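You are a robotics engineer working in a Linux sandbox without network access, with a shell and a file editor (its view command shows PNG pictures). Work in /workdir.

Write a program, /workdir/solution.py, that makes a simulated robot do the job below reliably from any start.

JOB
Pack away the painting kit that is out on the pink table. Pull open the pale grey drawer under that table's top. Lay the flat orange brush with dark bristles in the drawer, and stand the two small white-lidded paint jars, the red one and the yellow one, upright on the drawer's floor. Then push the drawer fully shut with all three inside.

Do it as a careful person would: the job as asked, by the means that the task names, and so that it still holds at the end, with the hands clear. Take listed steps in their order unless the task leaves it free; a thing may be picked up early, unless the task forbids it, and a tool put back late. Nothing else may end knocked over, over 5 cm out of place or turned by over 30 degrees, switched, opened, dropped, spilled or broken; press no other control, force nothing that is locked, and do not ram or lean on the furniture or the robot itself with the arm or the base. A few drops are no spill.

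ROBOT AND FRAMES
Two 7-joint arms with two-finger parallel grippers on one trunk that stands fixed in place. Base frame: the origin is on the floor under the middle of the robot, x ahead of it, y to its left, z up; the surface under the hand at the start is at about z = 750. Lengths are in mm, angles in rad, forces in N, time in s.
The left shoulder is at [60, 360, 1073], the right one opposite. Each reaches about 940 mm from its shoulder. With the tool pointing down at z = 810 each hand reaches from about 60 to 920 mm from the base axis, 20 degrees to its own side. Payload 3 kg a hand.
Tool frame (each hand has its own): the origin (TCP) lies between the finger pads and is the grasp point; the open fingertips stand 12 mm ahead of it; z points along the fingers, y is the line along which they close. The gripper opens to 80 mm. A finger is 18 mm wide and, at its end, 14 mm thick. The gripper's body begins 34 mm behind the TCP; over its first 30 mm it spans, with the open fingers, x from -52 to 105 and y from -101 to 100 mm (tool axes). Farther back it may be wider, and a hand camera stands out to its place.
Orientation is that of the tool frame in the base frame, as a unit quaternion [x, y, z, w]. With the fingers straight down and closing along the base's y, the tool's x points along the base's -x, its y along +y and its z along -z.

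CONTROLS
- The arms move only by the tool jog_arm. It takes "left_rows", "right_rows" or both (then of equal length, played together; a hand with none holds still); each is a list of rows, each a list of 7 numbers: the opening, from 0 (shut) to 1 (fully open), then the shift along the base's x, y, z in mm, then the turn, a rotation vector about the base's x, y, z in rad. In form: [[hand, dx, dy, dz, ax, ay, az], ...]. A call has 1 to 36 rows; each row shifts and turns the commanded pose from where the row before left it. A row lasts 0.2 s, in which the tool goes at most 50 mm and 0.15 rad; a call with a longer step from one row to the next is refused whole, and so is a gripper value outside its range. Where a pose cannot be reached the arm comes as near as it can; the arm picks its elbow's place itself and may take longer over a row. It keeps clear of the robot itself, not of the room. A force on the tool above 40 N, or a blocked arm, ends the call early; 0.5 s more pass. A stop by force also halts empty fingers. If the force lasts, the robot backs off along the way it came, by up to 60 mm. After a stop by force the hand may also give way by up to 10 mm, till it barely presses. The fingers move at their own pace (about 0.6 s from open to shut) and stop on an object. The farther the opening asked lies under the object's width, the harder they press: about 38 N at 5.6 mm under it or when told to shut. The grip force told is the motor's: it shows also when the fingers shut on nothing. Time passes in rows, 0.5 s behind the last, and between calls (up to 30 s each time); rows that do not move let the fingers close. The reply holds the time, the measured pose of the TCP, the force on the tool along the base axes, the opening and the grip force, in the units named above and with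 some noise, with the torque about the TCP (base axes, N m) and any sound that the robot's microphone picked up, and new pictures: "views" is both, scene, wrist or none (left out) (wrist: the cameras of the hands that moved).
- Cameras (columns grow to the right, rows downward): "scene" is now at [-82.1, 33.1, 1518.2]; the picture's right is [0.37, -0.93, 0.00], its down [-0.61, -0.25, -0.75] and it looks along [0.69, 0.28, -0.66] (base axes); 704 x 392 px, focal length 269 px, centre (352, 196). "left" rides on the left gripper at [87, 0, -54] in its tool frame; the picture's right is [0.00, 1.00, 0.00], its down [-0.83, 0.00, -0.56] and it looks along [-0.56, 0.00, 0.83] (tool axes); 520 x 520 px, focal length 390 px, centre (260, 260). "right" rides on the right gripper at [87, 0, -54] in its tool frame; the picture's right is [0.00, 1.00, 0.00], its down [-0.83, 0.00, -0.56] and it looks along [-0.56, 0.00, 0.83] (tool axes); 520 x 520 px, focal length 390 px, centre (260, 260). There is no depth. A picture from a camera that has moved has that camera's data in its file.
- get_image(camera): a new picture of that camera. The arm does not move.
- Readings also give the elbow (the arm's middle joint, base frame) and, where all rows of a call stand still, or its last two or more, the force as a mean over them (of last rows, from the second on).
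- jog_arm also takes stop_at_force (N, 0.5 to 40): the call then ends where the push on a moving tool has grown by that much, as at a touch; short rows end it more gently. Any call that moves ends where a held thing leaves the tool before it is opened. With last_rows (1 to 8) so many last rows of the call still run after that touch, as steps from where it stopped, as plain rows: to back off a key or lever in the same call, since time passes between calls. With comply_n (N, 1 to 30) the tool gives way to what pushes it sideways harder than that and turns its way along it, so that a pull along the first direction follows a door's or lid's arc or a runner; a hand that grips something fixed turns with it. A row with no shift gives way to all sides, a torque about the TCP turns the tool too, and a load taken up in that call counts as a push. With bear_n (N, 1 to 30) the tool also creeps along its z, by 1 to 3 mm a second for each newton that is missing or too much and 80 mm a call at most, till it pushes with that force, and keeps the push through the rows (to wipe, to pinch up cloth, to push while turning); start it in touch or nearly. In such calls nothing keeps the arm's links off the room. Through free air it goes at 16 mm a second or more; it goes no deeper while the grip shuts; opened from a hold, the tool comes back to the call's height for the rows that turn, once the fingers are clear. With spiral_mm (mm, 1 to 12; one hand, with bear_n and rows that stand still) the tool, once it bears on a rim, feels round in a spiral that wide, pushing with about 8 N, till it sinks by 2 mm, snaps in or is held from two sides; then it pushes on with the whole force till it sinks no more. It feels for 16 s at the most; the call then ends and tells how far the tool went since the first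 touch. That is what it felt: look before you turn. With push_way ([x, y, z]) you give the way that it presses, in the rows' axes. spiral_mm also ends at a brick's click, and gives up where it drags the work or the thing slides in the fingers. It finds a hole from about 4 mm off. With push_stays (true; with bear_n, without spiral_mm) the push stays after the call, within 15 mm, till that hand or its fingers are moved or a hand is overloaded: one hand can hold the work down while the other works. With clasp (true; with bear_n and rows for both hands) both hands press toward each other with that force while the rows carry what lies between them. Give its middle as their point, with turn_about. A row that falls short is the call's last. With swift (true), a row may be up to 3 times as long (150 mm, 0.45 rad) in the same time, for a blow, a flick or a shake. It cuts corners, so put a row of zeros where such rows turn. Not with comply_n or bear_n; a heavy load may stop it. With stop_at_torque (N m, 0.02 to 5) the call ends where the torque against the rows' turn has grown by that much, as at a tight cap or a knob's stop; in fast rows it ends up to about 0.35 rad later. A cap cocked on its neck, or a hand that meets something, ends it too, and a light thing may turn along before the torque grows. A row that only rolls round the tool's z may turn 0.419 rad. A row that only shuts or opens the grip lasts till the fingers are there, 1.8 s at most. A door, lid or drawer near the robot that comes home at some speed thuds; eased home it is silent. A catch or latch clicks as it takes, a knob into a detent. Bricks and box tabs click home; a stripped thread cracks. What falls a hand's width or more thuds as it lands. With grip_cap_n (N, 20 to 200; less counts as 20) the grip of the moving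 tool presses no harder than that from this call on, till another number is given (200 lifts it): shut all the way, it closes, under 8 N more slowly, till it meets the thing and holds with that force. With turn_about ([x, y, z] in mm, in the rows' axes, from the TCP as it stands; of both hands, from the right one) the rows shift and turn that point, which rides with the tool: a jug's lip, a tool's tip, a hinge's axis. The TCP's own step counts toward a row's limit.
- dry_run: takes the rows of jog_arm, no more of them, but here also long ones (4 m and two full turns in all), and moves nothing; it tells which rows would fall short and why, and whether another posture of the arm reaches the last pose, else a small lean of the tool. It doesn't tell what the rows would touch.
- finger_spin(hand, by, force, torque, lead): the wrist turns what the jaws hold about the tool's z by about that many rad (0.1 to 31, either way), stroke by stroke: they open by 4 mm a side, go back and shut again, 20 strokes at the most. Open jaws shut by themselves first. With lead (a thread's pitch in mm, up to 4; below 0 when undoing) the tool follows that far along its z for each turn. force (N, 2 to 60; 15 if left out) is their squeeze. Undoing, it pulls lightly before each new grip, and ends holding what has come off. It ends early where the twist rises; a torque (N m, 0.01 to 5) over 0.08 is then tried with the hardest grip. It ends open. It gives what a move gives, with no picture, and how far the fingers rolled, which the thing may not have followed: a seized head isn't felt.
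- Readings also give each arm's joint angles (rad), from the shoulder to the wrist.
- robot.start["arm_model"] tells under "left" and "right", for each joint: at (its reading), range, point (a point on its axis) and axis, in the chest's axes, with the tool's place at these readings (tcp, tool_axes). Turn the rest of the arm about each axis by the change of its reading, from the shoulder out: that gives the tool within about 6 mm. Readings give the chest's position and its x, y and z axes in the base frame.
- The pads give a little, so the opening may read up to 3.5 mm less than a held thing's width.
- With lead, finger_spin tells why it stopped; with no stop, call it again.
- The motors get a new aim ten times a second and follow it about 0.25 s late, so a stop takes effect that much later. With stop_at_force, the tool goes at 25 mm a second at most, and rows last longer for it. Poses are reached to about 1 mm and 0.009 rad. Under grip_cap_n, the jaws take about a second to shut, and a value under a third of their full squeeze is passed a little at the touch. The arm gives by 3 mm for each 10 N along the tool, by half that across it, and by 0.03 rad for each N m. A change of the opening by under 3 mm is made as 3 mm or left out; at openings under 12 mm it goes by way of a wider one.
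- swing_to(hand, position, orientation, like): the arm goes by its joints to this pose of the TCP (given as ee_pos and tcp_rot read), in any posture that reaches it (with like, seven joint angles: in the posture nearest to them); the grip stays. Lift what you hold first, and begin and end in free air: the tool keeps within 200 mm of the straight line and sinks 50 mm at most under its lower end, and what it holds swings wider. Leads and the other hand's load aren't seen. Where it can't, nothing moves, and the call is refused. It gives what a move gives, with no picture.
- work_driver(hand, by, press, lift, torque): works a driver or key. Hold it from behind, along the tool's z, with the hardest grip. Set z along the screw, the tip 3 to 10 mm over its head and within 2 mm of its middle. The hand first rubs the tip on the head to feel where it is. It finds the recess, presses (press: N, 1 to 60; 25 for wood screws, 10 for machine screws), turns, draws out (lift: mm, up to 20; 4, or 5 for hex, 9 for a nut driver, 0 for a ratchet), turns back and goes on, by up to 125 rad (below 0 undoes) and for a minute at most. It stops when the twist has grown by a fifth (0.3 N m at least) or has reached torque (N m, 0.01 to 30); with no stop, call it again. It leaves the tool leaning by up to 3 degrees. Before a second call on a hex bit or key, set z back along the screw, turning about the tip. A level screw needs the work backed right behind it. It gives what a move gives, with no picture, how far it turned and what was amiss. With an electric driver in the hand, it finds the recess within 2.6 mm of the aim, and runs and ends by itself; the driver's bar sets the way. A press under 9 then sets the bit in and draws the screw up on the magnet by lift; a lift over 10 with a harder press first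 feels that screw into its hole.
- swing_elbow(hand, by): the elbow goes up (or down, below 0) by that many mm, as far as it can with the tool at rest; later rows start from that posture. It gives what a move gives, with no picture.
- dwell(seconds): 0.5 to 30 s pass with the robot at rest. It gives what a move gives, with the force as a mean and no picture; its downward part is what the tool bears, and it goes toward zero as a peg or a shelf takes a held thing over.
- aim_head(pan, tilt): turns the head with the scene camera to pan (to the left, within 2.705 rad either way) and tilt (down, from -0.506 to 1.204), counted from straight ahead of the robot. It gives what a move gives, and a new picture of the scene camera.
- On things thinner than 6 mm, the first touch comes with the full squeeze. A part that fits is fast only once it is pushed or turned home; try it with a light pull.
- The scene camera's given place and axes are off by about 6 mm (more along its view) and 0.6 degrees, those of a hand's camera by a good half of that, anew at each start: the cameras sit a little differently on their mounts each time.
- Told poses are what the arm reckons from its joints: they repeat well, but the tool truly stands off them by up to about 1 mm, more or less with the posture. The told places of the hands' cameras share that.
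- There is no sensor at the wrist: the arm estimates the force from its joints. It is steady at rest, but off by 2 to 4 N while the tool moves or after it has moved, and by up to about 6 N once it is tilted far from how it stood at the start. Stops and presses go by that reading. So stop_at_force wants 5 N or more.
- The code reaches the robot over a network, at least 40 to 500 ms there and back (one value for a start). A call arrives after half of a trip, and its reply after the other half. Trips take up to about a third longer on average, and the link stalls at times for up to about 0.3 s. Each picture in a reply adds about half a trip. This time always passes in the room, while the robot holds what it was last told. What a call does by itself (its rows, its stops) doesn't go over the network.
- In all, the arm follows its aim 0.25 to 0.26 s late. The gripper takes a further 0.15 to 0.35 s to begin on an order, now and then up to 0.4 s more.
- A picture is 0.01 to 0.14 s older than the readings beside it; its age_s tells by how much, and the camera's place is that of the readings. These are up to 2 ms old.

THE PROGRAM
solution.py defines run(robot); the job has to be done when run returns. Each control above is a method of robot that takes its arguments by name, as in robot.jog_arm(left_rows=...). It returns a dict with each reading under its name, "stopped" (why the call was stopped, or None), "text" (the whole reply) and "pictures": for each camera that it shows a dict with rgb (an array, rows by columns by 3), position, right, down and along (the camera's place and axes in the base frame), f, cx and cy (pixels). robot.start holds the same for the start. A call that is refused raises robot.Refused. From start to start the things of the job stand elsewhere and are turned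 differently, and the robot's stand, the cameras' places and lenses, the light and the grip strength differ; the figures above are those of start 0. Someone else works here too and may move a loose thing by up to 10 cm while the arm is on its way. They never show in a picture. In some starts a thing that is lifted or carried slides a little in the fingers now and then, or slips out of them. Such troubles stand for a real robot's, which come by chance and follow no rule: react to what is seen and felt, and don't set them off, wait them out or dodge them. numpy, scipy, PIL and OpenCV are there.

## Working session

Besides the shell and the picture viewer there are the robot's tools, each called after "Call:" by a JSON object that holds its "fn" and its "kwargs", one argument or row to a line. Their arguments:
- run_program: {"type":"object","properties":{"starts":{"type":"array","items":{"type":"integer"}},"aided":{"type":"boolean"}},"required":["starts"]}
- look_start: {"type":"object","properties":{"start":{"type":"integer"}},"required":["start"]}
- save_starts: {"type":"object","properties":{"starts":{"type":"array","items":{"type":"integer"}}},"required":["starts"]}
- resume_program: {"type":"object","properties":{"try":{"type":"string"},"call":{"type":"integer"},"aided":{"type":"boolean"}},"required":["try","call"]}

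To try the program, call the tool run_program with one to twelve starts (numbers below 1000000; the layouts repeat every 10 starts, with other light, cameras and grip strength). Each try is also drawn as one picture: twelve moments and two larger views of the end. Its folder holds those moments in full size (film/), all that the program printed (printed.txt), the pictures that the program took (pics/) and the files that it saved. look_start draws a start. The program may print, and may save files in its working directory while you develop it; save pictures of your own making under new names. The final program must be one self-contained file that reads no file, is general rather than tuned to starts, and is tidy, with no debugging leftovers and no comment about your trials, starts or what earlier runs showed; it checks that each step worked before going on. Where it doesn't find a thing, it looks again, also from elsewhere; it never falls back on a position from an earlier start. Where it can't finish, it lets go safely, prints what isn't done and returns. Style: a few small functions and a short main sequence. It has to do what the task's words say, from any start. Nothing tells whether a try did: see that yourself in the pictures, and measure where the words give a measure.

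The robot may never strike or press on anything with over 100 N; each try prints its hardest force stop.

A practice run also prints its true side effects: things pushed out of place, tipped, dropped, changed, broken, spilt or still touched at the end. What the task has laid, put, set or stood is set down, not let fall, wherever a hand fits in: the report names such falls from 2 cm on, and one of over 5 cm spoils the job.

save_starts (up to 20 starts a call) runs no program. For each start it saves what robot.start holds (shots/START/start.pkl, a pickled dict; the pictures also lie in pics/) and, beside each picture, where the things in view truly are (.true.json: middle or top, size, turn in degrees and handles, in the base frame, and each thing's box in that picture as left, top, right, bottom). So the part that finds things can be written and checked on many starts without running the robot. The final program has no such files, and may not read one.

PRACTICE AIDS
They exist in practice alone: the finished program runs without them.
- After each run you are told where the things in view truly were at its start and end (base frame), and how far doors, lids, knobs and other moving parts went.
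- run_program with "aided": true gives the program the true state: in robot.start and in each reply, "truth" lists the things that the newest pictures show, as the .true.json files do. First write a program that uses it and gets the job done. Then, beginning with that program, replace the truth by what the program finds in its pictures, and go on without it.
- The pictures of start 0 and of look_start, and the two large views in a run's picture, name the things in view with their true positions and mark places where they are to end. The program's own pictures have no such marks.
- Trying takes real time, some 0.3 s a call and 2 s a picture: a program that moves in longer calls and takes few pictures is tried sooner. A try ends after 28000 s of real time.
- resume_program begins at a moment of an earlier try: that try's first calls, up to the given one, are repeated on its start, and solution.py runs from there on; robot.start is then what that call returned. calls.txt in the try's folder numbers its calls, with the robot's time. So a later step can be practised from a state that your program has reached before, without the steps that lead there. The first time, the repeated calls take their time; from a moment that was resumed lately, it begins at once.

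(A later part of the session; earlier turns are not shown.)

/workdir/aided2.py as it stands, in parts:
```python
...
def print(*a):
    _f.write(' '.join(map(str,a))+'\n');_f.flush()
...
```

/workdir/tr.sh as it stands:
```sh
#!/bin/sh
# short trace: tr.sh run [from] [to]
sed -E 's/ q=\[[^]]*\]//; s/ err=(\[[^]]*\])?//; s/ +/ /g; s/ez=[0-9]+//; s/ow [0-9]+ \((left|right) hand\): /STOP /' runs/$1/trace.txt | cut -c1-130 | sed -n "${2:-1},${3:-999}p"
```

```bash
cd /workdir && ls runs | tail -12; ./tr.sh 024_start251 130 294
```

```text
023_start48
023_start49
024_start1059
024_start150
024_start251
024_start352
024_start453
024_start554
024_start655
024_start756
024_start857
024_start958
 >set_aside (R red P([ 260.1 -253.5 0. ] None))
 t=129.6 r SWING at=[ -59.8 -129.2 234.8] w=0.0  
 pic 18
 =find_room (R [ 260.1 -253.5 0. ]) [ 145. -230. 0.]
 >pick_up (R red P([ 260.1 -253.5 0. ] None) 3.51 [ 0.1 -0.3 0. ])
 t=136.5 r SWING at=[ 205.6 -274.3 210.4] w=0.0  
 t=138.0 r at=[ 229.3 -265.1 124.6] F=[1.3, 0.9, -1.8] w=62.2  
 pic 19
 =see_lid (. red ~[ 260.1 -253.5 0. ]) P([ 259.1 -255. 0. ] None)
 =track (. red P([ 260.1 -253.5 0. ] None)) P([ 259.1 -255. 0. ] None)
 t=139.5 r at=[ 246.1 -259.6 62.3] F=[1.4, -0.1, -0.2] w=62.2  
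 pic 20
 =see_lid (. red ~[ 259.1 -255. 0. ]) P([ 258.6 -254.5 0. ] None)
 =track (. red P([ 259.1 -255. 0. ] None)) P([ 258.6 -254.5 0. ] None)
 t=142.2 r at=[ 258.6 -254.5 20.2] F=[0.0, -0.1, -1.2] w=62.2  
 t=144.0 r at=[ 259.4 -254.4 19.9] F=[0.1, -0.1, -1.0] w=29.2  
 t=145.2 r at=[ 258.7 -254.5 66.1] F=[1.0, 0.0, -1.4] w=29.2  
 >set_down (R red [ 145. -230. 0.])
 t=147.1 r at=[ 145.3 -230.4 65.4] F=[1.3, 0.8, 0.0] w=29.2  
 t=148.8 r at=[ 145.2 -229.7 42.6] F=[1.6, 0.5, -0.1] w=29.2  
 t=153.6 r at=[ 146.4 -229.2 19.9] F=[1.6, 0.5, -0.1] w=29.2  STOP the force on the tool changed by as much as 
 t=154.9 r at=[ 145.2 -229.4 19.9] F=[2.2, 1.0, 0.3] w=48.5  
 t=156.2 r at=[ 145.2 -230.7 99.4] F=[0.3, 0.6, -0.9] w=48.5  
 t=157.4 r at=[ 144.7 -229.5 100.3] F=[0.1, -1.1, -0.7] w=48.5  
 >search (. red {ora:P([-99.3 -1.3 -87. ] -0.79)})
 t=163.9 r SWING at=[ -59.7 -129.6 235.4] w=48.5  
 pic 21
 =see_lid (. red ~[ 145.7 -228.5 0. ]) P([ 144.2 -228. 0. ] None)
 =see (. red) P([ 144.2 -228. 0. ] None)
 =search P([ 144.2 -228. 0. ] None)
 >stow (R red P([ 144.2 -228. 0. ] None) (0.45 [ 0. -0. 0.]) {ora:P([-99.3 -1.3 -87. ] -0.79)})
 >pick_up (R red P([ 144.2 -228. 0. ] None) 0.45 [ 0. -0. 0.])
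 t=166.6 r SWING at=[ 144.8 -227.6 222. ] w=48.5  
 t=167.9 r at=[ 144.3 -228.3 131.3] F=[-0.4, -0.2, -0.7] w=62.5  
 pic 22
 =see_lid (. red ~[ 144.2 -228. 0. ]) P([ 144.2 -229. 0. ] None)
 =track (. red P([ 144.2 -228. 0. ] None)) P([ 144.2 -229. 0. ] None)
 t=169.2 r at=[ 143.3 -228.9 66.3] F=[1.4, -1.9, 0.3] w=62.5  
 pic 23
 =see_lid (. red ~[ 144.2 -229. 0. ]) P([ 144.2 -229.5 0. ] None)
 =track (. red P([ 144.2 -229. 0. ] None)) P([ 144.2 -229.5 0. ] None)
 t=171.9 r at=[ 144.3 -229.6 21. ] F=[0.9, -0.5, 0.4] w=62.5  
 t=173.4 r at=[ 144.3 -229.6 21.2] F=[0.8, -0.4, 0.5] w=30.0  
 t=174.7 r at=[ 144. -229.8 65.7] F=[1.9, -0.5, -0.3] w=30.0  
 t=177.5 r at=[ 35.3 -59.9 66. ] F=[2.3, 0.4, -0.5] w=29.2  
 >set_down (R red [-152. -36. -87.])
 t=180.2 r at=[-152.3 -35.6 65.5] F=[1.3, -2.1, 0.3] w=29.2  
 t=185.3 r at=[-151.8 -35.4 -44.2] F=[1.0, -0.1, 0.5] w=29.2  
 t=189.6 r at=[-151.3 -35.3 -64.7] F=[0.2, -0.7, -0.1] w=29.2  STOP the force on the tool changed by as much as 
 t=190.9 r at=[-151.3 -35.4 -64.7] F=[0.4, -0.5, 0.2] w=48.5  
 t=192.6 r at=[-152.1 -36.8 99.5] F=[1.7, -0.8, -0.6] w=48.5  
 =stow P([-152. -36. -87.] None)
=pack P([-152. -36. -87.] None)
 t=193.7 r SWING at=[-140. 0.4 130.1] w=48.5  
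 pic 24
 =see_lid (. red ~[-152. -36. -87.]) P([-150.5 -35. -87. ] None)
=take_stock (. {ora:P([-100. -2. -87.] -0.8) red:P([-150.5 -35. -87. ] None)}) None
>pack (. yel {ora:P([-100. -2. -87.] -0.8) red:P([-150.5 -35. -87. ] None)})
 >search (. yel {ora:P([-100. -2. -87.] -0.8) red:P([-150.5 -35. -87. ] None)})
 t=195.5 r SWING at=[ -59.6 -130.3 235.6] w=48.5  
 pic 25
 =see_lid (. yel ~[ 238.8 -102.3 0. ]) P([ 237.8 -104.3 0. ] None)
 =see (. yel) P([ 237.8 -104.3 0. ] None)
 =search P([ 237.8 -104.3 0. ] None)
 t=199.8 r at=[-170.1 -685.9 279.2] F=[1.8, 1.8, -1.3] w=48.5  
 frame [572.7 185.5 750. ] -0.23 cam [-2. 0.4 0.1] [-3.9 -0.7 0. ]
 >set_aside (L yel P([ 237.8 -104.3 0. ] None))
 t=202.5 l SWING at=[ -60.3 -129.3 234.9] w=37.7  
 pic 26
 =find_room (L [ 237.8 -104.3 0. ]) [ 125. -130. 0.]
 >pick_up (L yel P([ 237.8 -104.3 0. ] None) -3.49 [-0.1 -0.3 0. ])
 t=209.9 l SWING at=[182.8 -83.8 210.4] w=37.7  
 t=211.2 l at=[206.8 -93.1 125.2] F=[-1.2, -1.3, -0.2] w=65.9  
 pic 27
 =see_lid (. yel ~[ 237.8 -104.3 0. ]) P([ 239.3 -104.3 0. ] None)
 =track (. yel P([ 237.8 -104.3 0. ] None)) P([ 239.3 -104.3 0. ] None)
 t=212.5 l at=[226.3 -99.8 63.1] F=[-2.0, -3.2, 2.8] w=65.9  
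 pic 28
 =see_lid (. yel ~[ 239.3 -104.3 0. ]) P([ 239.3 -103.8 0. ] None)
 =track (. yel P([ 239.3 -104.3 0. ] None)) P([ 239.3 -103.8 0. ] None)
 t=215.3 l at=[ 239.9 -104. 18.3] F=[-0.1, -1.8, -3.2] w=65.9  
 t=217.5 l at=[ 239.9 -103.9 18.2] F=[-0.2, -1.9, -3.1] w=33.3  
 t=218.7 l at=[ 239.6 -103.7 65.7] F=[2.1, -1.7, -1.4] w=33.3  
 >set_down (L yel [ 125. -130. 0.])
 t=220.6 l at=[ 125.4 -129.6 66.2] F=[0.6, -2.6, -2.5] w=33.3  
 t=222.2 l at=[ 125.1 -130.5 41.8] F=[-0.9, -1.6, -0.7] w=33.3  
 t=226.9 l at=[ 125.7 -130.9 18.3] F=[-1.8, -1.5, 5.0] w=33.3  
 t=228.6 l at=[ 125.6 -130.8 18.3] F=[-1.0, -1.4, -0.4] w=52.2  
 t=229.8 l at=[ 124.5 -130.7 95.5] F=[1.4, -0.8, -1.8] w=52.2  
 t=231.2 l at=[ 124.7 -130.9 95.7] F=[0.2, -0.6, 2.1] w=52.2  
 >search (. yel {ora:P([-100. -2. -87.] -0.8) red:P([-150.5 -35. -87. ] None)})
 t=237.6 l SWING at=[ -60.1 -130.3 235.3] w=52.2  
 pic 29
 =see_lid (. yel ~[ 124.5 -128.6 0. ]) P([ 124. -130.1 0. ] None)
 =see (. yel) P([ 124. -130.1 0. ] None)
 =search P([ 124. -130.1 0. ] None)
 >stow (L yel P([ 124. -130.1 0. ] None) (-0.44 [-0. -0. 0.]) {ora:P([-100. -2. -87.] -0.8) red:P([-150.5 -35. -87. ] None)})
 >pick_up (L yel P([ 124. -130.1 0. ] None) -0.44 [-0. -0. 0.])
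 t=240.2 l SWING at=[ 124. -129.6 221.3] w=52.2  
 t=241.5 l at=[ 124.3 -131.4 132.1] F=[-0.6, -0.2, -0.5] w=66.2  
 pic 30
 =see_lid (. yel ~[ 124. -130.1 0. ]) P([ 124. -129.6 0. ] None)
 =track (. yel P([ 124. -130.1 0. ] None)) P([ 124. -129.6 0. ] None)
 t=242.8 l at=[ 123.7 -128.8 66.5] F=[1.7, -1.7, -0.1] w=66.2  
 pic 31
 =see_lid (. yel ~[ 124. -129.6 0. ]) P([ 124. -129.6 0. ] None)
 =track (. yel P([ 124. -129.6 0. ] None)) P([ 124. -129.6 0. ] None)
 t=245.6 l at=[ 124.1 -129.5 21.6] F=[1.3, 0.0, 0.2] w=66.2  
 t=247.0 l at=[ 124.1 -129.4 21.5] F=[1.2, 0.1, 0.1] w=33.7  
 t=248.2 l at=[ 123.3 -129.4 65.9] F=[-1.2, -1.2, -1.0] w=33.7  
 t=251.1 l at=[34.8 59. 66.2] F=[-0.9, 0.9, -1.7] w=33.3  
 >set_down (L yel [-74. 36. -87.])
 t=253.0 l at=[-73.8 36.4 65.9] F=[-1.4, -1.2, -2.1] w=33.3  
 t=258.1 l at=[-74. 35.3 -45.9] F=[0.8, -2.7, -1.6] w=32.9  
 t=261.9 l at=[-73.6 36.4 -62.8] F=[1.3, -0.7, -0.1] w=32.9  STOP the force on the tool changed by as much as 
 t=263.1 l at=[-73.6 36.4 -62.9] F=[1.4, -0.9, -0.8] w=51.8  
 t=264.8 l at=[-74.2 36.8 99.6] F=[0.9, -0.8, -2.0] w=51.8  
 =stow P([-74. 36. -87.] None)
=pack P([-74. 36. -87.] None)
 t=266.1 l SWING at=[-140.1 -0.2 130. ] w=51.8  
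 pic 32
 =see_lid (. red ~[-150.5 -35. -87. ]) P([-149.5 -34.5 -87. ] None)
 =see_lid (. yel ~[-74. 36. -87.]) None
=take_stock (. {ora:P([-99.3 -1.3 -87. ] -0.79) red:P([-149.5 -34.5 -87. ] None)}) None
>pack (. yel {ora:P([-99.3 -1.3 -87. ] -0.79) red:P([-149.5 -34.5 -87. ] None)})
 >search (. yel {ora:P([-99.3 -1.3 -87. ] -0.79) red:P([-149.5 -34.5 -87. ] None)})
 t=268.1 l SWING at=[ -60. -130.2 235.4] w=51.8  
 pic 33
 =see_lid (. yel ~[ 262.8 -423.3 0. ]) None
 =see (. yel) None
 t=271.1 l SWING at=[ -60.1 -130.4 235.4] w=51.8  
 pic 34
 =see_lid (. yel ~[ 264.3 -428.5 0. ]) None
 =see (. yel) None
 t=274.8 l SWING at=[ -60.4 -129.9 235.4] w=51.8  
 pic 35
 =see (. yel) None
 t=277.5 l SWING at=[-140.3 0.5 130.1] w=51.8  
 pic 36
 =see (. yel) None
 =see_lid (. yel ~[-89.5 3.5 -87. ]) P([-75. 67. -87.] None)
 =search P([-75. 67. -87.] None)
=pack P([-75. 67. -87.] None)
 t=279.3 l SWING at=[-140. -0. 130.1] w=51.8  
 pic 37
 =see_lid (. red ~[-149.5 -34.5 -87. ]) P([-150. -34.5 -87. ] None)
 =see_lid (. yel ~[-75. 67. -87.]) P([-75.5 67. -87. ] None)
=take_stock (. {ora:P([-99.4 -1.4 -87. ] -0.79) red:P([-150. -34.5 -87. ] None) yel:P([-75.5 67. -87. ] None)}) None
>shut_drawer (.)
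 t=283.0 l at=[-174.2 313.8 280.4] F=[0.1, -1.0, 0.1] w=51.8  
 frame [572.7 185.5 750. ] -0.23 cam [1.6 2.3 2.4] [-1.5 -0.8 0. ]
 t=286.7 r SWING at=[-209.2 -0.2 90. ] w=48.5  
 t=288.5 r at=[-248.7 -0.4 30.1] F=[1.0, 0.4, -2.8] w=0.0  
 t=290.9 r at=[-248.2 1.2 -39.3] F=[1.7, 0.0, -1.2] w=0.0  
 t=296.0 r at=[-32.6 -0.7 -40.2] F=[-0.5, 1.2, -3.9] w=0.0  
 t=300.2 r at=[-12.1 -0.8 -40.6] F=[-0.9, -0.3, -1.5] w=0.0  STOP the force on the tool changed by as much as 
 t=301.2 r at=[-42.4 -0.3 -39.3] F=[2.1, 0.9, -1.0] w=0.0  
 t=302.7 r at=[-42.3 -0.4 100.1] F=[0.4, 2.0, -0.8] w=0.0  
 t=304.5 r at=[-42.2 -0.4 99.3] F=[0.8, -1.6, 1.0] w=0.0  
 t=305.7 r SWING at=[ 0.5 -0.6 89.9] w=0.0  
 pic 38
 =see_handle (. 0 0) [ -3.8 5.9 -35. ]
 =drawer_out (R 0 80 150) 1.78
t=310.8 r at=[-169.9 -685.2 281.6] F=[2.2, -0.5, -1.2] w=0.0  
frame [572.7 185.5 750. ] -0.23 cam [-2. 0.4 0.1] [-3.9 -0.7 0. ]
```

View /workdir/v/m.png

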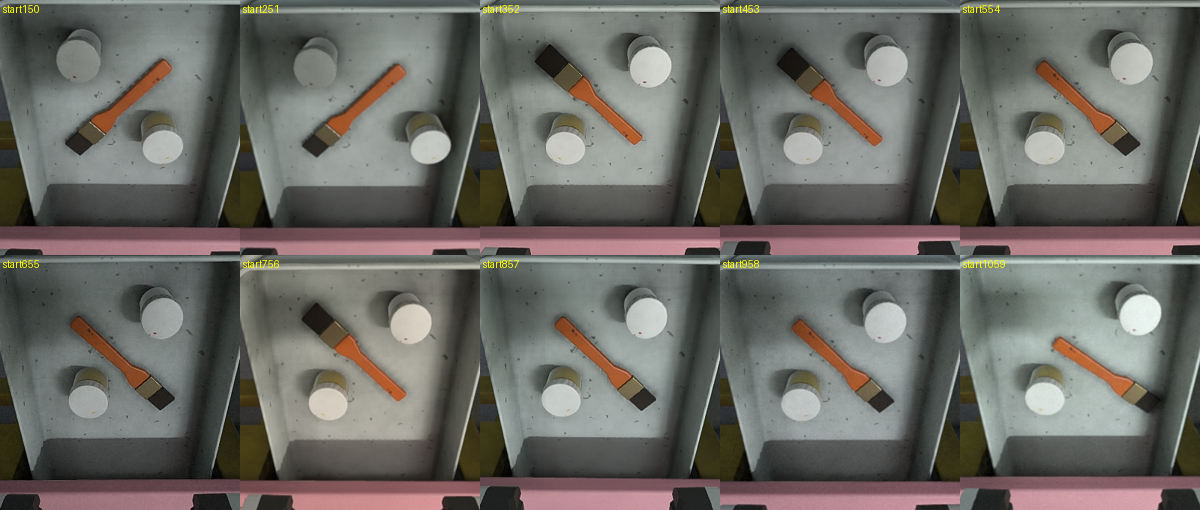

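```bash
cd /workdir && ls runs/024_start251 runs/024_start251/film; cat runs/024_start251/printed.txt; tail -40 runs/024_start251/calls.txt | cut -c1-200; cat tail.py
```

```text
runs/024_start251:
calls.txt
film
film.png
pics
printed.txt
solution.py
trace.txt
views.pkl

runs/024_start251/film:
00_0s.png
01_12s.png
02_34s.png
03_62s.png
04_80s.png
05_95s.png
06_116s.png
07_144s.png
08_173s.png
09_222s.png
10_265s.png
11_311s.png
Setback: the orange brush is no longer where it was
127 237.6 s swing_to
128 237.7 s get_image
129 240.2 s swing_to
130 241.5 s jog_arm
131 241.7 s get_image
132 242.8 s jog_arm
133 243.0 s get_image
134 245.6 s jog_arm
135 247.0 s jog_arm
136 248.2 s jog_arm
137 251.1 s jog_arm
138 253.0 s jog_arm
139 258.1 s jog_arm
140 261.9 s jog_arm
141 263.1 s jog_arm
142 264.8 s jog_arm
143 266.1 s swing_to
144 266.2 s get_image
145 268.1 s swing_to
146 268.3 s get_image
147 271.1 s swing_to
148 271.2 s get_image
149 274.8 s swing_to
150 274.9 s get_image
151 277.5 s swing_to
152 277.6 s get_image
153 279.3 s swing_to
154 279.5 s get_image
155 283.0 s jog_arm
156 286.7 s swing_to
157 288.5 s jog_arm
158 290.9 s jog_arm
159 296.0 s jog_arm
160 300.2 s jog_arm
161 301.2 s jog_arm
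162 302.7 s jog_arm
163 304.5 s jog_arm
164 305.7 s swing_to
165 305.8 s get_image
166 310.8 s jog_arm


# ---- dev tracing ----
import functools, pickle
_f = open('trace.txt', 'w'); _depth = [0]; _robot = [None]
np.set_printoptions(precision=1, suppress=True)
def _s(x):
    if isinstance(x, Thing): return x.name[4:7]
    if isinstance(x, Pose): return f'P({x.at} {x.way if x.way is None else round(float(x.way), 2)})'
    if isinstance(x, Arm): return x.side[0].upper()
    if isinstance(x, (View, Arms, Frame)): return '.'
    if isinstance(x, dict): return '{' + ' '.join(_s(k) + ':' + _s(v) for k, v in x.items()) + '}'
    if isinstance(x, (tuple, list)): return '(' + ' '.join(map(_s, x)) + ')'
    if isinstance(x, float): return f'{x:.2f}'
    if isinstance(x, np.ndarray) and x.ndim > 1: return '~' + str(x.reshape(-1, 3).mean(0))
    return str(x)[:60]
def _log(*a):
    _f.write(' ' * _depth[0] + ' '.join(map(str, a)) + '\n'); _f.flush()
def _wrap(name, quiet):
    fn = globals()[name]
    @functools.wraps(fn)
    def w(*a, **k):
        if not quiet: _log('>' + name, _s(a))
        _depth[0] += 1
        try: r = fn(*a, **k)
        except Setback as e:
            _depth[0] -= 1; _log('!' + name, e); raise
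        _depth[0] -= 1
        if quiet or r is not None: _log('=' + name, _s(a) if quiet else '', _s(r))
        return r
    globals()[name] = w
for _n in 'see track see_edge see_handle see_rims see_lid find_room drawer_out take_stock'.split(): _wrap(_n, True)
for _n in 'find_table find_drawer open_drawer pull_handle pull_front search pick_up set_down stand_up stow set_aside drag_nearer pack shut_drawer'.split(): _wrap(_n, False)
_move = Arm.move
def _m(s, to=None, *a, **k):
    r = _move(s, to, *a, **k); R = s.reading; h = s.side
    _log(f"t={R['t']} {h[0]} at={s.at} err={'' if to is None else s.at - to} F={R[h + '_wrist_force']} w={s.width} q={np.round(R[h + '_joint angles'], 2).tolist()} ez={R[h + '_elbow'][2]:.0f}",
         (r or '')[12:75], [l for l in R['text'].split('\n') if 'sound' in l or 'short' in l] or '')
    return r
Arm.move = _m
_run = run
_views = []
_pic = Arm.picture
def _pc(s):
    v = _pic(s); _views.append((s.width, v.eye + (0 if s.camera_shift is None else s.rotation.apply(s.camera_shift)), v.axes, s.colour_cast, s.frame.origin, s.frame.turn.as_rotvec()[2])); _log('pic', len(_views) - 1); return v
Arm.picture = _pc
def run(robot):
    try: _run(robot)
    finally: pickle.dump(_views, open('views.pkl', 'wb'))
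_park = Arm.park
def _p(s):
    _park(s); _log('frame', s.frame.origin, round(np.degrees(s.frame.turn.as_rotvec()[2]), 2), 'cam', s.camera_shift, None if s.colour_cast is None else s.colour_cast * 100)
Arm.park = _p
_swing = Arm.swing
def _sw(s, to, *a):
    _swing(s, to, *a); R = s.reading; h = s.side
    _log(f"t={R['t']} {h[0]} SWING at={s.at} err={s.at - to} w={s.width} q={np.round(R[h + '_joint angles'], 2).tolist()} ez={R[h + '_elbow'][2]:.0f}", R.get('stopped') or '')
Arm.swing = _sw
```

```bash
cd /workdir && ./tr.sh 024_start1059 40 220
```

```text
 >pull_front (R 75.09)
 t=46.2 r at=[-43. 1.1 29.5] F=[-0.4, -1.1, 0.0] w=0.0  
 t=49.2 r at=[-43.4 -0.2 -29.4] F=[0.7, 0.2, 0.2] w=0.0  
 t=52.1 r at=[-169.7 -0.8 -29.7] F=[7.5, -0.7, 0.4] w=0.0  
 t=55.8 r at=[-184.4 -0.2 -29.8] F=[3.2, -0.8, 0.3] w=0.0  STOP the force on the tool changed by as much as 
 t=56.7 r at=[-174.8 0.3 -30.4] F=[0.2, 0.1, 0.2] w=0.0  
 t=58.1 r at=[-174.8 0.3 100. ] F=[0.3, -0.6, -0.9] w=0.0  
 t=59.7 r SWING at=[-210.1 -0.3 90.2] w=0.0  
 pic 5
 =see_handle (. -210 0) [-211.7 1.5 -35. ]
 =drawer_out (R 210 150 80) 209.68
 t=61.6 r SWING at=[-140. -0.3 130.2] w=0.0  
 pic 6
 =see_rims (.) -5.50
>pack (. ora {})
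 >search (. ora {})
 t=64.2 r SWING at=[ -59.7 -129.2 234.2] w=0.0  
 pic 7
 =see (. ora) P([ 69.4 -18.3 0. ] 2.54)
 =search P([ 69.4 -18.3 0. ] 2.54)
 pic 8
 =see_lid (. red ~[ 258.2 -257.1 0. ]) P([ 256.2 -255.6 0. ] None)
 =see_lid (. yel ~[ 236.6 -105. 0. ]) P([ 236.1 -106. 0. ] None)
 >stow (R ora P([ 69.4 -18.3 0. ] 2.54) (2.54 [ 0. -0. 0.]) {})
 >pick_up (R ora P([ 69.4 -18.3 0. ] 2.54) 2.54 [ 0. -0. 0.])
 t=69.8 r SWING at=[ 69.2 -17.9 211.5] w=0.0  
 t=71.0 r at=[ 69.3 -18.2 122.4] F=[-0.5, -1.2, 1.9] w=45.8  
 pic 9
 =see (. ora) P([ 73.2 -18.2 0. ] 2.55)
 =track (. ora P([ 69.4 -18.3 0. ] 2.54)) P([ 73.2 -18.2 0. ] 2.55)
 t=73.1 r at=[ 73.4 -17.8 57.9] F=[-0.6, -0.5, -0.6] w=45.8  
 pic 10
 =see (. ora) P([ 73.1 -17.8 0. ] 2.55)
 =track (. ora P([ 73.2 -18.2 0. ] 2.55)) P([ 73.1 -17.8 0. ] 2.55)
 t=75.4 r at=[ 72.6 -18.9 21.4] F=[0.9, -1.2, 0.1] w=45.8  
 t=78.3 r at=[ 74.3 -16.5 12.4] F=[-1.9, 0.1, 1.1] w=45.8  STOP the force on the tool changed by as much as 
 t=79.1 r at=[ 74.3 -17. 13.6] F=[-0.6, -0.2, 0.7] w=45.8  
 t=80.5 r at=[ 74.2 -16.8 13.8] F=[-0.5, -0.3, 0.6] w=18.7  
 t=81.8 r at=[ 73.5 -16.8 65.7] F=[1.8, -0.7, -0.9] w=17.0  
 t=85.1 r at=[ 34.2 -60. 65.7] F=[1.1, 0.0, -0.5] w=17.0  
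 >set_down (R ora [-100 0 -87])
 t=87.4 r at=[-100. -0.4 65.3] F=[0.3, 0.2, -0.8] w=17.0  
 t=93.0 r at=[-99.9 0.5 -59.3] F=[0.2, -1.0, 1.5] w=16.1  
 t=93.5 r at=[-99.7 0.5 -58.9] F=[1.0, -0.6, 0.8] w=0.0  STOP the held thing left the tool; the commanded 
 t=95.2 r at=[-100.1 0.2 100.3] F=[-0.3, 0.1, -1.1] w=0.0  
 =stow P([-100 0 -87] 0.79)
=pack P([-100 0 -87] 0.79)
 t=97.4 r SWING at=[-139.5 0.2 130.8] w=0.0  
 pic 11
=take_stock (. {ora:P([-85.4 20.9 -87. ] 0.95)}) None
>pack (. red {ora:P([-85.4 20.9 -87. ] 0.95)})
 >search (. red {ora:P([-85.4 20.9 -87. ] 0.95)})
 t=99.2 r SWING at=[ -59.5 -130.1 235.7] w=0.0  
 pic 12
 =see_lid (. red ~[ 257.4 -257. 0. ]) P([ 254.4 -255. 0. ] None)
 =see (. red) P([ 254.4 -255. 0. ] None)
 =search P([ 254.4 -255. 0. ] None)
 >stow (R red P([ 254.4 -255. 0. ] None) (0.24 [ 0. -0. 0.]) {ora:P([-85.4 20.9 -87. ] 0.95)})
 >pick_up (R red P([ 254.4 -255. 0. ] None) 0.24 [ 0. -0. 0.])
 t=102.9 r SWING at=[ 254.3 -255. 222.3] w=0.0  
 t=104.3 r at=[ 254.6 -255. 130.7] F=[0.3, -0.8, -0.3] w=62.2  
 pic 13
 =see_lid (. red ~[ 254.4 -255. 0. ]) P([ 256.9 -255. 0. ] None)
 =track (. red P([ 254.4 -255. 0. ] None)) P([ 256.9 -255. 0. ] None)
 t=105.6 r at=[ 256.7 -255.1 67.2] F=[0.4, -0.3, 0.1] w=62.2  
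 pic 14
 =see_lid (. red ~[ 256.9 -255. 0. ]) P([ 258.4 -255.5 0. ] None)
 =track (. red P([ 256.9 -255. 0. ] None)) P([ 258.4 -255.5 0. ] None)
 t=108.2 r at=[ 258.5 -255.7 21.5] F=[0.3, -1.0, 0.2] w=62.2  
 t=109.5 r at=[ 258.6 -255.8 21.5] F=[0.8, -1.2, -1.1] w=29.3  
 t=110.8 r at=[ 258.4 -255.9 65. ] F=[0.5, -0.3, -0.6] w=29.3  
 t=114.4 r at=[ 35. -59. 67.] F=[-0.1, -0.3, -1.0] w=28.8  
 >set_down (R red [-152. 36. -87.])
 t=117.3 r at=[-151.5 35.1 65.7] F=[0.5, -1.4, -0.8] w=28.8  
 t=122.4 r at=[-152.2 36.9 -45.1] F=[0.5, 1.1, 0.2] w=28.8  
 t=126.5 r at=[-152.1 35.9 -62.6] F=[0.3, -0.8, 1.1] w=28.8  STOP the force on the tool changed by as much as 
 t=127.7 r at=[-152.1 35.9 -62.7] F=[0.3, -0.7, 0.4] w=48.0  
 t=129.4 r at=[-152.6 34.8 99.1] F=[-1.1, 0.6, -1.1] w=48.0  
 =stow P([-152. 36. -87.] None)
=pack P([-152. 36. -87.] None)
 t=130.4 r SWING at=[-140.1 0.1 130.6] w=48.0  
 pic 15
 =see_lid (. red ~[-152. 36. -87.]) P([-155. 46.5 -87. ] None)
=take_stock (. {ora:P([-85.6 20.7 -87. ] 0.95) red:P([-155. 46.5 -87. ] None)}) None
>pack (. yel {ora:P([-85.6 20.7 -87. ] 0.95) red:P([-155. 46.5 -87. ] None)})
 >search (. yel {ora:P([-85.6 20.7 -87. ] 0.95) red:P([-155. 46.5 -87. ] None)})
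 t=133.1 r SWING at=[ -59.9 -129.7 235.6] w=48.0  
 pic 16
 =see_lid (. yel ~[ 236.7 -104.8 0. ]) P([ 235.2 -106.3 0. ] None)
 =see (. yel) P([ 235.2 -106.3 0. ] None)
 =search P([ 235.2 -106.3 0. ] None)
 >set_aside (R yel P([ 235.2 -106.3 0. ] None))
 t=134.2 r SWING at=[ -59.9 -129.7 235.6] w=48.0  
 pic 17
 =find_room (R [ 235.2 -106.3 0. ]) [120. -80. 0.]
 >pick_up (R yel P([ 235.2 -106.3 0. ] None) 3.57 [ 0.1 -0.3 0. ])
 t=141.1 r SWING at=[ 181.1 -129.9 210.3] w=48.0  
 t=143.1 r at=[ 205.7 -120.6 125.2] F=[0.3, -0.1, -0.2] w=66.0  
 pic 18
 =see_lid (. yel ~[ 235.2 -106.3 0. ]) P([ 238.2 -104.8 0. ] None)
 =track (. yel P([ 235.2 -106.3 0. ] None)) P([ 238.2 -104.8 0. ] None)
 t=144.5 r at=[ 226.1 -110.3 62.2] F=[0.6, -0.2, -0.9] w=66.0  
 pic 19
 =see_lid (. yel ~[ 238.2 -104.8 0. ]) P([ 237.2 -104.8 0. ] None)
 =track (. yel P([ 238.2 -104.8 0. ] None)) P([ 237.2 -104.8 0. ] None)
 t=147.2 r at=[ 237. -104.3 20.1] F=[2.0, 0.7, 1.3] w=66.0  
 t=149.1 r at=[ 237.3 -104.8 19.7] F=[0.2, 0.9, -0.1] w=33.8  
 t=150.4 r at=[ 237.3 -105.1 65.6] F=[-0.5, 0.4, 0.3] w=33.1  
 >set_down (R yel [120. -80. 0.])
 t=152.9 r at=[119.8 -78.7 66. ] F=[0.9, -0.5, 1.1] w=33.1  
 t=154.6 r at=[120.3 -80.4 42.1] F=[0.3, 1.2, 1.0] w=33.1  
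 t=159.1 r at=[120.6 -80.2 20.9] F=[0.3, 0.7, 1.8] w=33.1  STOP the force on the tool changed by as much as 
 t=160.3 r at=[120.7 -80.2 20.9] F=[0.3, 0.2, 0.6] w=52.1  
 t=161.6 r at=[120. -80.5 98.9] F=[0.1, 0.2, 0.8] w=52.1  
 t=163.0 r at=[120.2 -79.9 99.9] F=[-0.1, 0.7, -0.2] w=52.1  
 >search (. yel {ora:P([-85.6 20.7 -87. ] 0.95) red:P([-155. 46.5 -87. ] None)})
 t=169.3 r SWING at=[ -59.8 -129.1 234.6] w=52.1  
 pic 20
 =see_lid (. yel ~[118.8 -78.5 0. ]) P([118.8 -80. 0. ] None)
 =see (. yel) P([118.8 -80. 0. ] None)
 =search P([118.8 -80. 0. ] None)
 >stow (R yel P([118.8 -80. 0. ] None) (0.53 [ 0. -0. 0.]) {ora:P([-85.6 20.7 -87. ] 0.95) red:P([-155. 46.5 -87. ] None)})
 >pick_up (R yel P([118.8 -80. 0. ] None) 0.53 [ 0. -0. 0.])
 t=172.9 r SWING at=[119.2 -79.7 221.1] w=52.1  
 t=174.3 r at=[118.6 -80.1 132.5] F=[0.9, -0.5, -0.4] w=66.0  
 pic 21
 =see_lid (. yel ~[118.8 -80. 0. ]) P([120.3 -80. 0. ] None)
 =track (. yel P([118.8 -80. 0. ] None)) P([120.3 -80. 0. ] None)
 t=175.6 r at=[120.4 -80.1 66.6] F=[-0.9, -0.4, 1.0] w=66.0  
 pic 22
 =see_lid (. yel ~[120.3 -80. 0. ]) P([121.3 -79.5 0. ] None)
 =track (. yel P([120.3 -80. 0. ] None)) P([121.3 -79.5 0. ] None)
 t=178.3 r at=[120.9 -79.5 20.9] F=[0.1, 0.1, 0.5] w=66.0  
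 t=180.1 r at=[120.8 -79.5 20.8] F=[-0.6, 0.7, 0.3] w=33.8  
 t=181.3 r at=[120.4 -79.5 65.8] F=[0.2, -0.2, -0.5] w=33.8  
 t=183.0 r at=[ 35.2 -60.2 66.1] F=[0.8, -0.4, -1.1] w=33.8  
 >set_down (R yel [-74. -36. -87.])
 t=184.9 r at=[-74.5 -36.8 66.2] F=[1.1, -0.1, 0.2] w=33.8  
 t=190.0 r at=[-73.1 -35.9 -44.7] F=[-0.4, -0.4, 0.7] w=33.8  
 t=194.4 r at=[-74.6 -35. -65.5] F=[0.7, 0.4, 0.8] w=33.8  STOP the force on the tool changed by as much as 
 t=195.7 r at=[-74.7 -35. -65.5] F=[0.6, 0.5, 1.0] w=52.8  
 t=197.4 r at=[-75.1 -35.6 100. ] F=[-0.2, 0.1, -1.2] w=52.8  
 =stow P([-74. -36. -87.] None)
=pack P([-74. -36. -87.] None)
 t=198.6 r SWING at=[-139.8 0.1 130.5] w=52.8  
 pic 23
 =see_lid (. red ~[-155. 46.5 -87. ]) P([-155. 46.5 -87. ] None)
 =see_lid (. yel ~[-74. -36. -87.]) P([-75. -36. -87.] None)
=take_stock (. {ora:P([-85.6 20.4 -87. ] 0.95) red:P([-155. 46.5 -87. ] None) yel:P([-75. -36. -87.] None)}) None
>shut_drawer (.)
 t=200.5 r SWING at=[-209.8 0.1 90.2] w=52.8  
 t=202.3 r at=[-248.1 0.4 29.9] F=[0.3, 0.3, 1.4] w=0.0  
 t=203.9 r at=[-247.7 -0.4 -40. ] F=[-0.3, 0.8, 0.5] w=0.0  
 t=209.0 r at=[-34.7 -0.1 -41.3] F=[-5.8, 1.9, -2.5] w=0.0  
 t=214.2 r at=[-10.4 0.1 -41.1] F=[-2.0, 0.9, 0.5] w=0.0  STOP the force on the tool changed by as much as 
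 t=215.1 r at=[-40.3 -0.2 -41.4] F=[1.8, 0.3, 0.6] w=0.0  
 t=216.8 r at=[-39.8 -0.3 99.4] F=[0.4, 0.4, 0.0] w=0.0  
 t=218.5 r at=[-40. -0.1 100.6] F=[0.1, -0.5, -0.5] w=0.0  
 t=219.8 r SWING at=[ 0. -0.4 90.2] w=0.0  
 pic 24
 =see_handle (. 0 0) [ -3.5 5.5 -35. ]
 =drawer_out (R 0 80 150) 1.49
t=224.7 r at=[-171.5 -585.5 280.2] F=[0.6, 0.0, 0.0] w=0.0  
frame [571.3 85. 750. ] 0.0 cam [ 1.4 -2.4 -3.5] [-3.6 -1.3 0. ]
```

```bash
cd /workdir && cat > solution.py <<'EOF'
import numpy as np
def show(tag, r):
    t = [x for x in r.get('truth', []) if 'jar' in str(x.get('name', x))]
    print(tag, r['t'], r['left_ee_pos'], r['left_width'], r['left_grip_force'], r['left_wrist_force'], r['left_ft_torque'], r.get('stopped'))
    for x in t: print('   ', x)
def run(robot):
    show('start', robot.start)
    r = robot.get_image(camera='left'); show('pic', r)
    for i in range(1):
        r = robot.jog_arm(left_rows=[[0, 0, 0, -1.5, 0, 0, 0]] * 20, stop_at_force=9, views='wrist'); show('feel', r)
    r = robot.jog_arm(left_rows=[[51.9/80, 0, 0, 0, 0, 0, 0]], views='wrist'); show('open', r)
    for i in range(5):
        r = robot.jog_arm(left_rows=[[51.9/80, 0, 0, 8, 0, 0, 0]], views='wrist'); show('up', r)
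EOF
```

```text
(no output)
```

Call:
{"fn": "resume_program", "kwargs": {
  "try": "024_start251",
  "call": 139,
  "aided": true
}}

```text
start 251: the program crashed; ended at 258 s after 1 calls; force stops 0; side effects: jar i is still touched; jar i/cap is still touched; picture: runs/025_start251/film.png
truly, at the start (base frame, mm): pink table drawer middle [727.0, 187.0, 675.0], slid to 0.0 (shut 0.0, open 210.0); orange flat brush middle [686.0, 143.0, 753.0], turned -126.0 degrees; red paint jar middle [830.0, -70.0, 768.0], turned -90.0 degrees; yellow paint jar middle [810.0, 80.0, 768.0], turned -90.0 degrees; red paint jar lid middle [830.0, -70.0, 784.0], turned -90.0 degrees; boxed eraser middle [810.0, -210.0, 762.0], turned -90.0 degrees; candle tin middle [559.0, 438.0, 763.0], turned -90.0 degrees; steel tweezers middle [618.0, 392.0, 754.0], turned 1.0 degrees; tweezers leaf middle [605.0, 401.0, 755.0], turned to -0.0 degrees (shut 6.0, open 0.0); yellow paint jar lid middle [810.0, 80.0, 784.0], turned -90.0 degrees; curled wax shaving middle [653.0, 367.0, 751.0], turned -67.0 degrees; candle tin middle [637.0, 439.0, 763.0], turned -90.0 degrees; curled wax shaving middle [659.0, 377.0, 751.0], turned -42.0 degrees; candle tin middle [572.0, 500.0, 763.0], turned -90.0 degrees; curled wax shaving middle [677.0, 379.0, 751.0], turned -2.0 degrees; curled wax shaving middle [678.0, 415.0, 751.0], turned 53.0 degrees
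truly, at the end (base frame, mm): pink table drawer middle [517.0, 187.0, 675.0], slid to 209.9 (shut 0.0, open 210.0); orange flat brush middle [478.0, 178.0, 667.0], turned -46.0 degrees; floor of the pink table drawer top [490.0, 187.0, 663.0], turned -90.0 degrees; red paint jar middle [421.0, 151.0, 682.0], turned -111.0 degrees; yellow paint jar middle [498.0, 220.0, 700.0], turned -71.0 degrees; yellow paint jar lid middle [498.0, 220.0, 716.0], turned -71.0 degrees; red paint jar lid middle [421.0, 151.0, 698.0], turned -111.0 degrees; steel tweezers middle [618.0, 392.0, 754.0], turned 1.0 degrees; tweezers leaf middle [605.0, 401.0, 755.0], turned to -0.0 degrees (shut 6.0, open 0.0); candle tin middle [559.0, 438.0, 763.0], turned -90.0 degrees; candle tin middle [637.0, 439.0, 763.0], turned -90.0 degrees; candle tin middle [572.0, 500.0, 763.0], turned -90.0 degrees; small film bag middle [793.0, 306.0, 752.0]; candle tin middle [639.0, 500.0, 763.0], turned -90.0 degrees; candle tin middle [555.0, 561.0, 763.0], turned -90.0 degrees; candle tin middle [642.0, 561.0, 763.0], turned -90.0 degrees
truly, parts that move: pink table drawer slides from 0 (shut) to 210 (open) mm: 0 at the start, 0 to 210 on the way, 209.9 at the end; tweezers leaf turns from 6 (shut) to 0 (open) degrees: -0 at the start, -0 to -0 on the way, -0 at the end; clear craft case lid turns from 0 (shut) to 170 (open) degrees: -0 at the start, -0 to -0 on the way, -0 at the end; bright pink case lid turns from 0 (shut) to 170 (open) degrees: 0 at the start, 0 to 0 on the way, 0 at the end; pale pink case lid turns from 0 (shut) to 170 (open) degrees: 0 at the start, 0 to 0 on the way, 0 at the end
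start 258.1 [498.8, 221.3, 704.2] 32.9 24.1 [0.8, -2.7, -1.6] [0.38, 0.04, 0.17] None
    {'name': 'red paint jar', 'centre': [421.0, 151.0, 682.0], 'size': [32.0, 32.0, 37.0], 'yaw': -111.0, 'tilt': 0, 'foot_top_z': [664.0, 701.0]}
    {'name': 'yellow paint jar', 'centre': [498.0, 220.0, 700.0], 'size': [36.0, 36.0, 37.0], 'yaw': -71.0, 'tilt': 0, 'foot_top_z': [681.0, 718.0]}
    {'name': 'yellow paint jar lid', 'centre': [498.0, 220.0, 716.0], 'size': [40.0, 38.0, 11.0], 'yaw': -71.0, 'tilt': 0, 'foot_top_z': [710.0, 721.0]}
    {'name': 'red paint jar lid', 'centre': [421.0, 151.0, 698.0], 'size': [36.0, 35.0, 11.0], 'yaw': -111.0, 'tilt': 0, 'foot_top_z': [693.0, 704.0]}
Traceback (most recent call last):
  File "solution.py", line 8, in run
    r = robot.get_image(camera='left'); show('pic', r)
                                        ~~~~^^^^^^^^^^
  File "solution.py", line 4, in show
    print(tag, r['t'], r['left_ee_pos'], r['left_width'], r['left_grip_force'], r['left_wrist_force'], r['left_ft_torque'], r.get('stopped'))
               ~^^^^^
KeyError: 't'
```

```bash
cd /workdir && cat > solution.py <<'EOF'
import numpy as np
def show(tag, r):
    t = [x for x in r.get('truth', []) if 'yellow paint jar' == x['name']]
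    print(tag, r['t'], r['left_ee_pos'], r['left_width'], r['left_grip_force'], r['left_wrist_force'], r['left_ft_torque'], (r.get('stopped') or '')[:30], [(x['centre'], x['yaw'], x['tilt'], x['foot_top_z']) for x in t])
def run(robot):
    show('start', robot.start)
    r = robot.jog_arm(left_rows=[[0, 0, 0, -1.5, 0, 0, 0]] * 20, stop_at_force=9, views='wrist'); show('feel', r)
    r = robot.jog_arm(left_rows=[[51.9/80, 0, 0, 0, 0, 0, 0]], views='wrist'); show('open', r)
    for i in range(5):
        r = robot.jog_arm(left_rows=[[51.9/80, 0, 0, 8, 0, 0, 0]], views='wrist'); show('up', r)
EOF
```

```text
(no output)
```

Call:
{"fn": "resume_program", "kwargs": {
  "try": "024_start251",
  "call": 139,
  "aided": true
}}

```text
start 251: the program ran to its end; ended at 268 s after 7 calls; force stops 0; side effects: none; picture: runs/026_start251/film.png
truly, at the start (base frame, mm): pink table drawer middle [727.0, 187.0, 675.0], slid to 0.0 (shut 0.0, open 210.0); orange flat brush middle [686.0, 143.0, 753.0], turned -126.0 degrees; red paint jar middle [830.0, -70.0, 768.0], turned -90.0 degrees; yellow paint jar middle [810.0, 80.0, 768.0], turned -90.0 degrees; red paint jar lid middle [830.0, -70.0, 784.0], turned -90.0 degrees; boxed eraser middle [810.0, -210.0, 762.0], turned -90.0 degrees; candle tin middle [559.0, 438.0, 763.0], turned -90.0 degrees; steel tweezers middle [618.0, 392.0, 754.0], turned 1.0 degrees; tweezers leaf middle [605.0, 401.0, 755.0], turned to -0.0 degrees (shut 6.0, open 0.0); yellow paint jar lid middle [810.0, 80.0, 784.0], turned -90.0 degrees; curled wax shaving middle [653.0, 367.0, 751.0], turned -67.0 degrees; candle tin middle [637.0, 439.0, 763.0], turned -90.0 degrees; curled wax shaving middle [659.0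, 377.0, 751.0], turned -42.0 degrees; candle tin middle [572.0, 500.0, 763.0], turned -90.0 degrees; curled wax shaving middle [677.0, 379.0, 751.0], turned -2.0 degrees; curled wax shaving middle [678.0, 415.0, 751.0], turned 53.0 degrees
truly, at the end (base frame, mm): pink table drawer middle [517.0, 187.0, 675.0], slid to 209.8 (shut 0.0, open 210.0); orange flat brush middle [478.0, 178.0, 667.0], turned -46.0 degrees; floor of the pink table drawer top [490.0, 187.0, 663.0], turned -90.0 degrees; red paint jar middle [421.0, 151.0, 682.0], turned -111.0 degrees; yellow paint jar middle [498.0, 221.0, 682.0], turned -70.0 degrees; yellow paint jar lid middle [498.0, 221.0, 698.0], turned -70.0 degrees; red paint jar lid middle [421.0, 151.0, 698.0], turned -111.0 degrees; tweezers leaf middle [605.0, 401.0, 755.0], turned to -0.0 degrees (shut 6.0, open 0.0); candle tin middle [559.0, 438.0, 763.0], turned -90.0 degrees; candle tin middle [637.0, 439.0, 763.0], turned -90.0 degrees; candle tin middle [572.0, 500.0, 763.0], turned -90.0 degrees; candle tin middle [639.0, 500.0, 763.0], turned -90.0 degrees; candle tin middle [555.0, 561.0, 763.0], turned -90.0 degrees; candle tin middle [642.0, 561.0, 763.0], turned -90.0 degrees; candle tin middle [559.0, 622.0, 763.0], turned -90.0 degrees; candle tin middle [640.0, 622.0, 763.0], turned -90.0 degrees
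truly, parts that move: pink table drawer slides from 0 (shut) to 210 (open) mm: 0 at the start, 0 to 209.9 on the way, 209.8 at the end; tweezers leaf turns from 6 (shut) to 0 (open) degrees: -0 at the start, -0 to -0 on the way, -0 at the end
start 258.1 [498.8, 221.3, 704.2] 32.9 24.1 [0.5, -2.7, -1.7] [0.38, 0.01, 0.18]  [([498.0, 220.0, 700.0], -69.0, 0, [681.0, 718.0])]
feel 261.7 [499.3, 221.3, 687.0] 32.9 24.0 [-0.8, -1.0, -2.2] [0.21, -0.05, -0.03] stopped in row 15 (left hand): [([498.0, 220.0, 682.0], -69.0, 0, [664.0, 701.0])]
open 263.1 [499.3, 221.3, 687.0] 52.2 0.1 [-0.8, -1.2, -2.1] [0.22, -0.06, -0.02]  [([498.0, 221.0, 682.0], -70.0, 0, [664.0, 701.0])]
up 264.1 [498.8, 221.7, 694.5] 52.2 0.0 [-1.8, -0.9, -2.3] [0.08, -0.14, -0.1]  [([498.0, 221.0, 682.0], -70.0, 0, [664.0, 701.0])]
up 265.0 [499.0, 221.9, 703.1] 52.2 0.0 [-0.3, -1.9, 1.2] [0.16, -0.11, -0.01]  [([498.0, 221.0, 682.0], -70.0, 0, [664.0, 701.0])]
up 266.0 [499.1, 221.5, 711.1] 52.2 0.1 [-0.9, -0.8, -0.6] [0.0, -0.07, -0.12]  [([498.0, 221.0, 682.0], -70.0, 0, [664.0, 701.0])]
up 266.9 [498.3, 221.5, 718.7] 52.2 0.0 [-1.5, 0.6, -2.0] [-0.11, -0.16, -0.21]  [([498.0, 221.0, 682.0], -70.0, 0, [664.0, 701.0])]
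up 267.9 [498.6, 221.6, 726.6] 52.2 0.0 [-1.1, -3.0, -0.5] [0.29, -0.17, -0.08]  [([498.0, 221.0, 682.0], -70.0, 0, [664.0, 701.0])]
```

```bash
cd /workdir && cat > solution.py <<'EOF'
import numpy as np
def show(tag, r):
    t = [x for x in r.get('truth', []) if 'yellow paint jar' == x['name']]
    print(tag, r['t'], r['left_ee_pos'], r['left_tcp_rot'], r['left_width'], r['left_grip_force'], r['left_wrist_force'], r['left_joint angles'], (r.get('stopped') or '')[:30], [(x['centre'], x['yaw'], x['tilt'], x['foot_top_z']) for x in t])
def run(robot):
    show('start', robot.start)
    r = robot.jog_arm(left_rows=[[51.9/80, 0, 0, 0, 0, 0, 0]], views='wrist'); show('open', r)
    r = robot.jog_arm(left_rows=[[51.9/80, 0, 0, 32.6, 0, 0, 0]] * 5, views='wrist'); show('up', r)
EOF
```

```text
(no output)
```

Call:
{"fn": "resume_program", "kwargs": {
  "try": "024_start251",
  "call": 140,
  "aided": true
}}

```text
start 251: the program ran to its end; ended at 265 s after 2 calls; force stops 0; side effects: none; picture: runs/027_start251/film.png
truly, at the start (base frame, mm): pink table drawer middle [727.0, 187.0, 675.0], slid to 0.0 (shut 0.0, open 210.0); orange flat brush middle [686.0, 143.0, 753.0], turned -126.0 degrees; red paint jar middle [830.0, -70.0, 768.0], turned -90.0 degrees; yellow paint jar middle [810.0, 80.0, 768.0], turned -90.0 degrees; red paint jar lid middle [830.0, -70.0, 784.0], turned -90.0 degrees; boxed eraser middle [810.0, -210.0, 762.0], turned -90.0 degrees; candle tin middle [559.0, 438.0, 763.0], turned -90.0 degrees; steel tweezers middle [618.0, 392.0, 754.0], turned 1.0 degrees; tweezers leaf middle [605.0, 401.0, 755.0], turned to -0.0 degrees (shut 6.0, open 0.0); yellow paint jar lid middle [810.0, 80.0, 784.0], turned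 -90.0 degrees; curled wax shaving middle [653.0, 367.0, 751.0], turned -67.0 degrees; candle tin middle [637.0, 439.0, 763.0], turned -90.0 degrees; curled wax shaving middle [659.0, 377.0, 751.0], turned -42.0 degrees; candle tin middle [572.0, 500.0, 763.0], turned -90.0 degrees; curled wax shaving middle [677.0, 379.0, 751.0], turned -2.0 degrees; curled wax shaving middle [678.0, 415.0, 751.0], turned 53.0 degrees
truly, at the end (base frame, mm): pink table drawer middle [517.0, 187.0, 675.0], slid to 209.8 (shut 0.0, open 210.0); orange flat brush middle [478.0, 178.0, 667.0], turned -46.0 degrees; floor of the pink table drawer top [490.0, 187.0, 663.0], turned -90.0 degrees; red paint jar middle [421.0, 151.0, 682.0], turned -111.0 degrees; yellow paint jar middle [499.0, 221.0, 682.0], turned -67.0 degrees; yellow paint jar lid middle [499.0, 221.0, 698.0], turned -67.0 degrees; red paint jar lid middle [421.0, 151.0, 698.0], turned -111.0 degrees; steel tweezers middle [618.0, 392.0, 754.0], turned 1.0 degrees; tweezers leaf middle [605.0, 401.0, 755.0], turned to -0.0 degrees (shut 6.0, open 0.0); curled wax shaving middle [653.0, 367.0, 751.0], turned -67.0 degrees; candle tin middle [559.0, 438.0, 763.0], turned -90.0 degrees; curled wax shaving middle [666.0, 367.0, 751.0], turned 55.0 degrees; curled wax shaving middle [659.0, 377.0, 751.0], turned -42.0 degrees; curled wax shaving middle [679.0, 368.0, 751.0], turned 81.0 degrees; curled wax shaving middle [677.0, 379.0, 751.0], turned -2.0 degrees; curled wax shaving middle [688.0, 368.0, 751.0], turned 105.0 degrees
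truly, parts that move: pink table drawer slides from 0 (shut) to 210 (open) mm: 0 at the start, 0 to 209.9 on the way, 209.8 at the end; tweezers leaf turns from 6 (shut) to 0 (open) degrees: -0 at the start, -0 to -0 on the way, -0 at the end
start 261.8 [499.4, 222.2, 687.0] [0.003, 1.0, 0.001, -0.001] 33.3 24.1 [0.9, -0.9, -1.3] [0.339, 0.667, -0.016, 2.395, 0.098, 0.084, 0.223] stopped in row 15 (left hand): [([499.0, 221.0, 682.0], -67.0, 0, [664.0, 701.0])]
open 263.1 [499.4, 222.2, 687.0] [0.003, 1.0, 0.001, -0.001] 52.2 0.0 [0.9, -1.1, -1.4] [0.339, 0.667, -0.016, 2.395, 0.098, 0.084, 0.225]  [([499.0, 221.0, 682.0], -67.0, 0, [664.0, 701.0])]
up 264.9 [498.5, 222.5, 850.4] [0.003, 1.0, 0.001, -0.001] 52.2 0.1 [1.5, -2.0, -0.3] [0.396, 0.169, -0.087, 2.536, 0.033, 0.438, 0.276]  [([499.0, 221.0, 682.0], -67.0, 0, [664.0, 701.0])]
```

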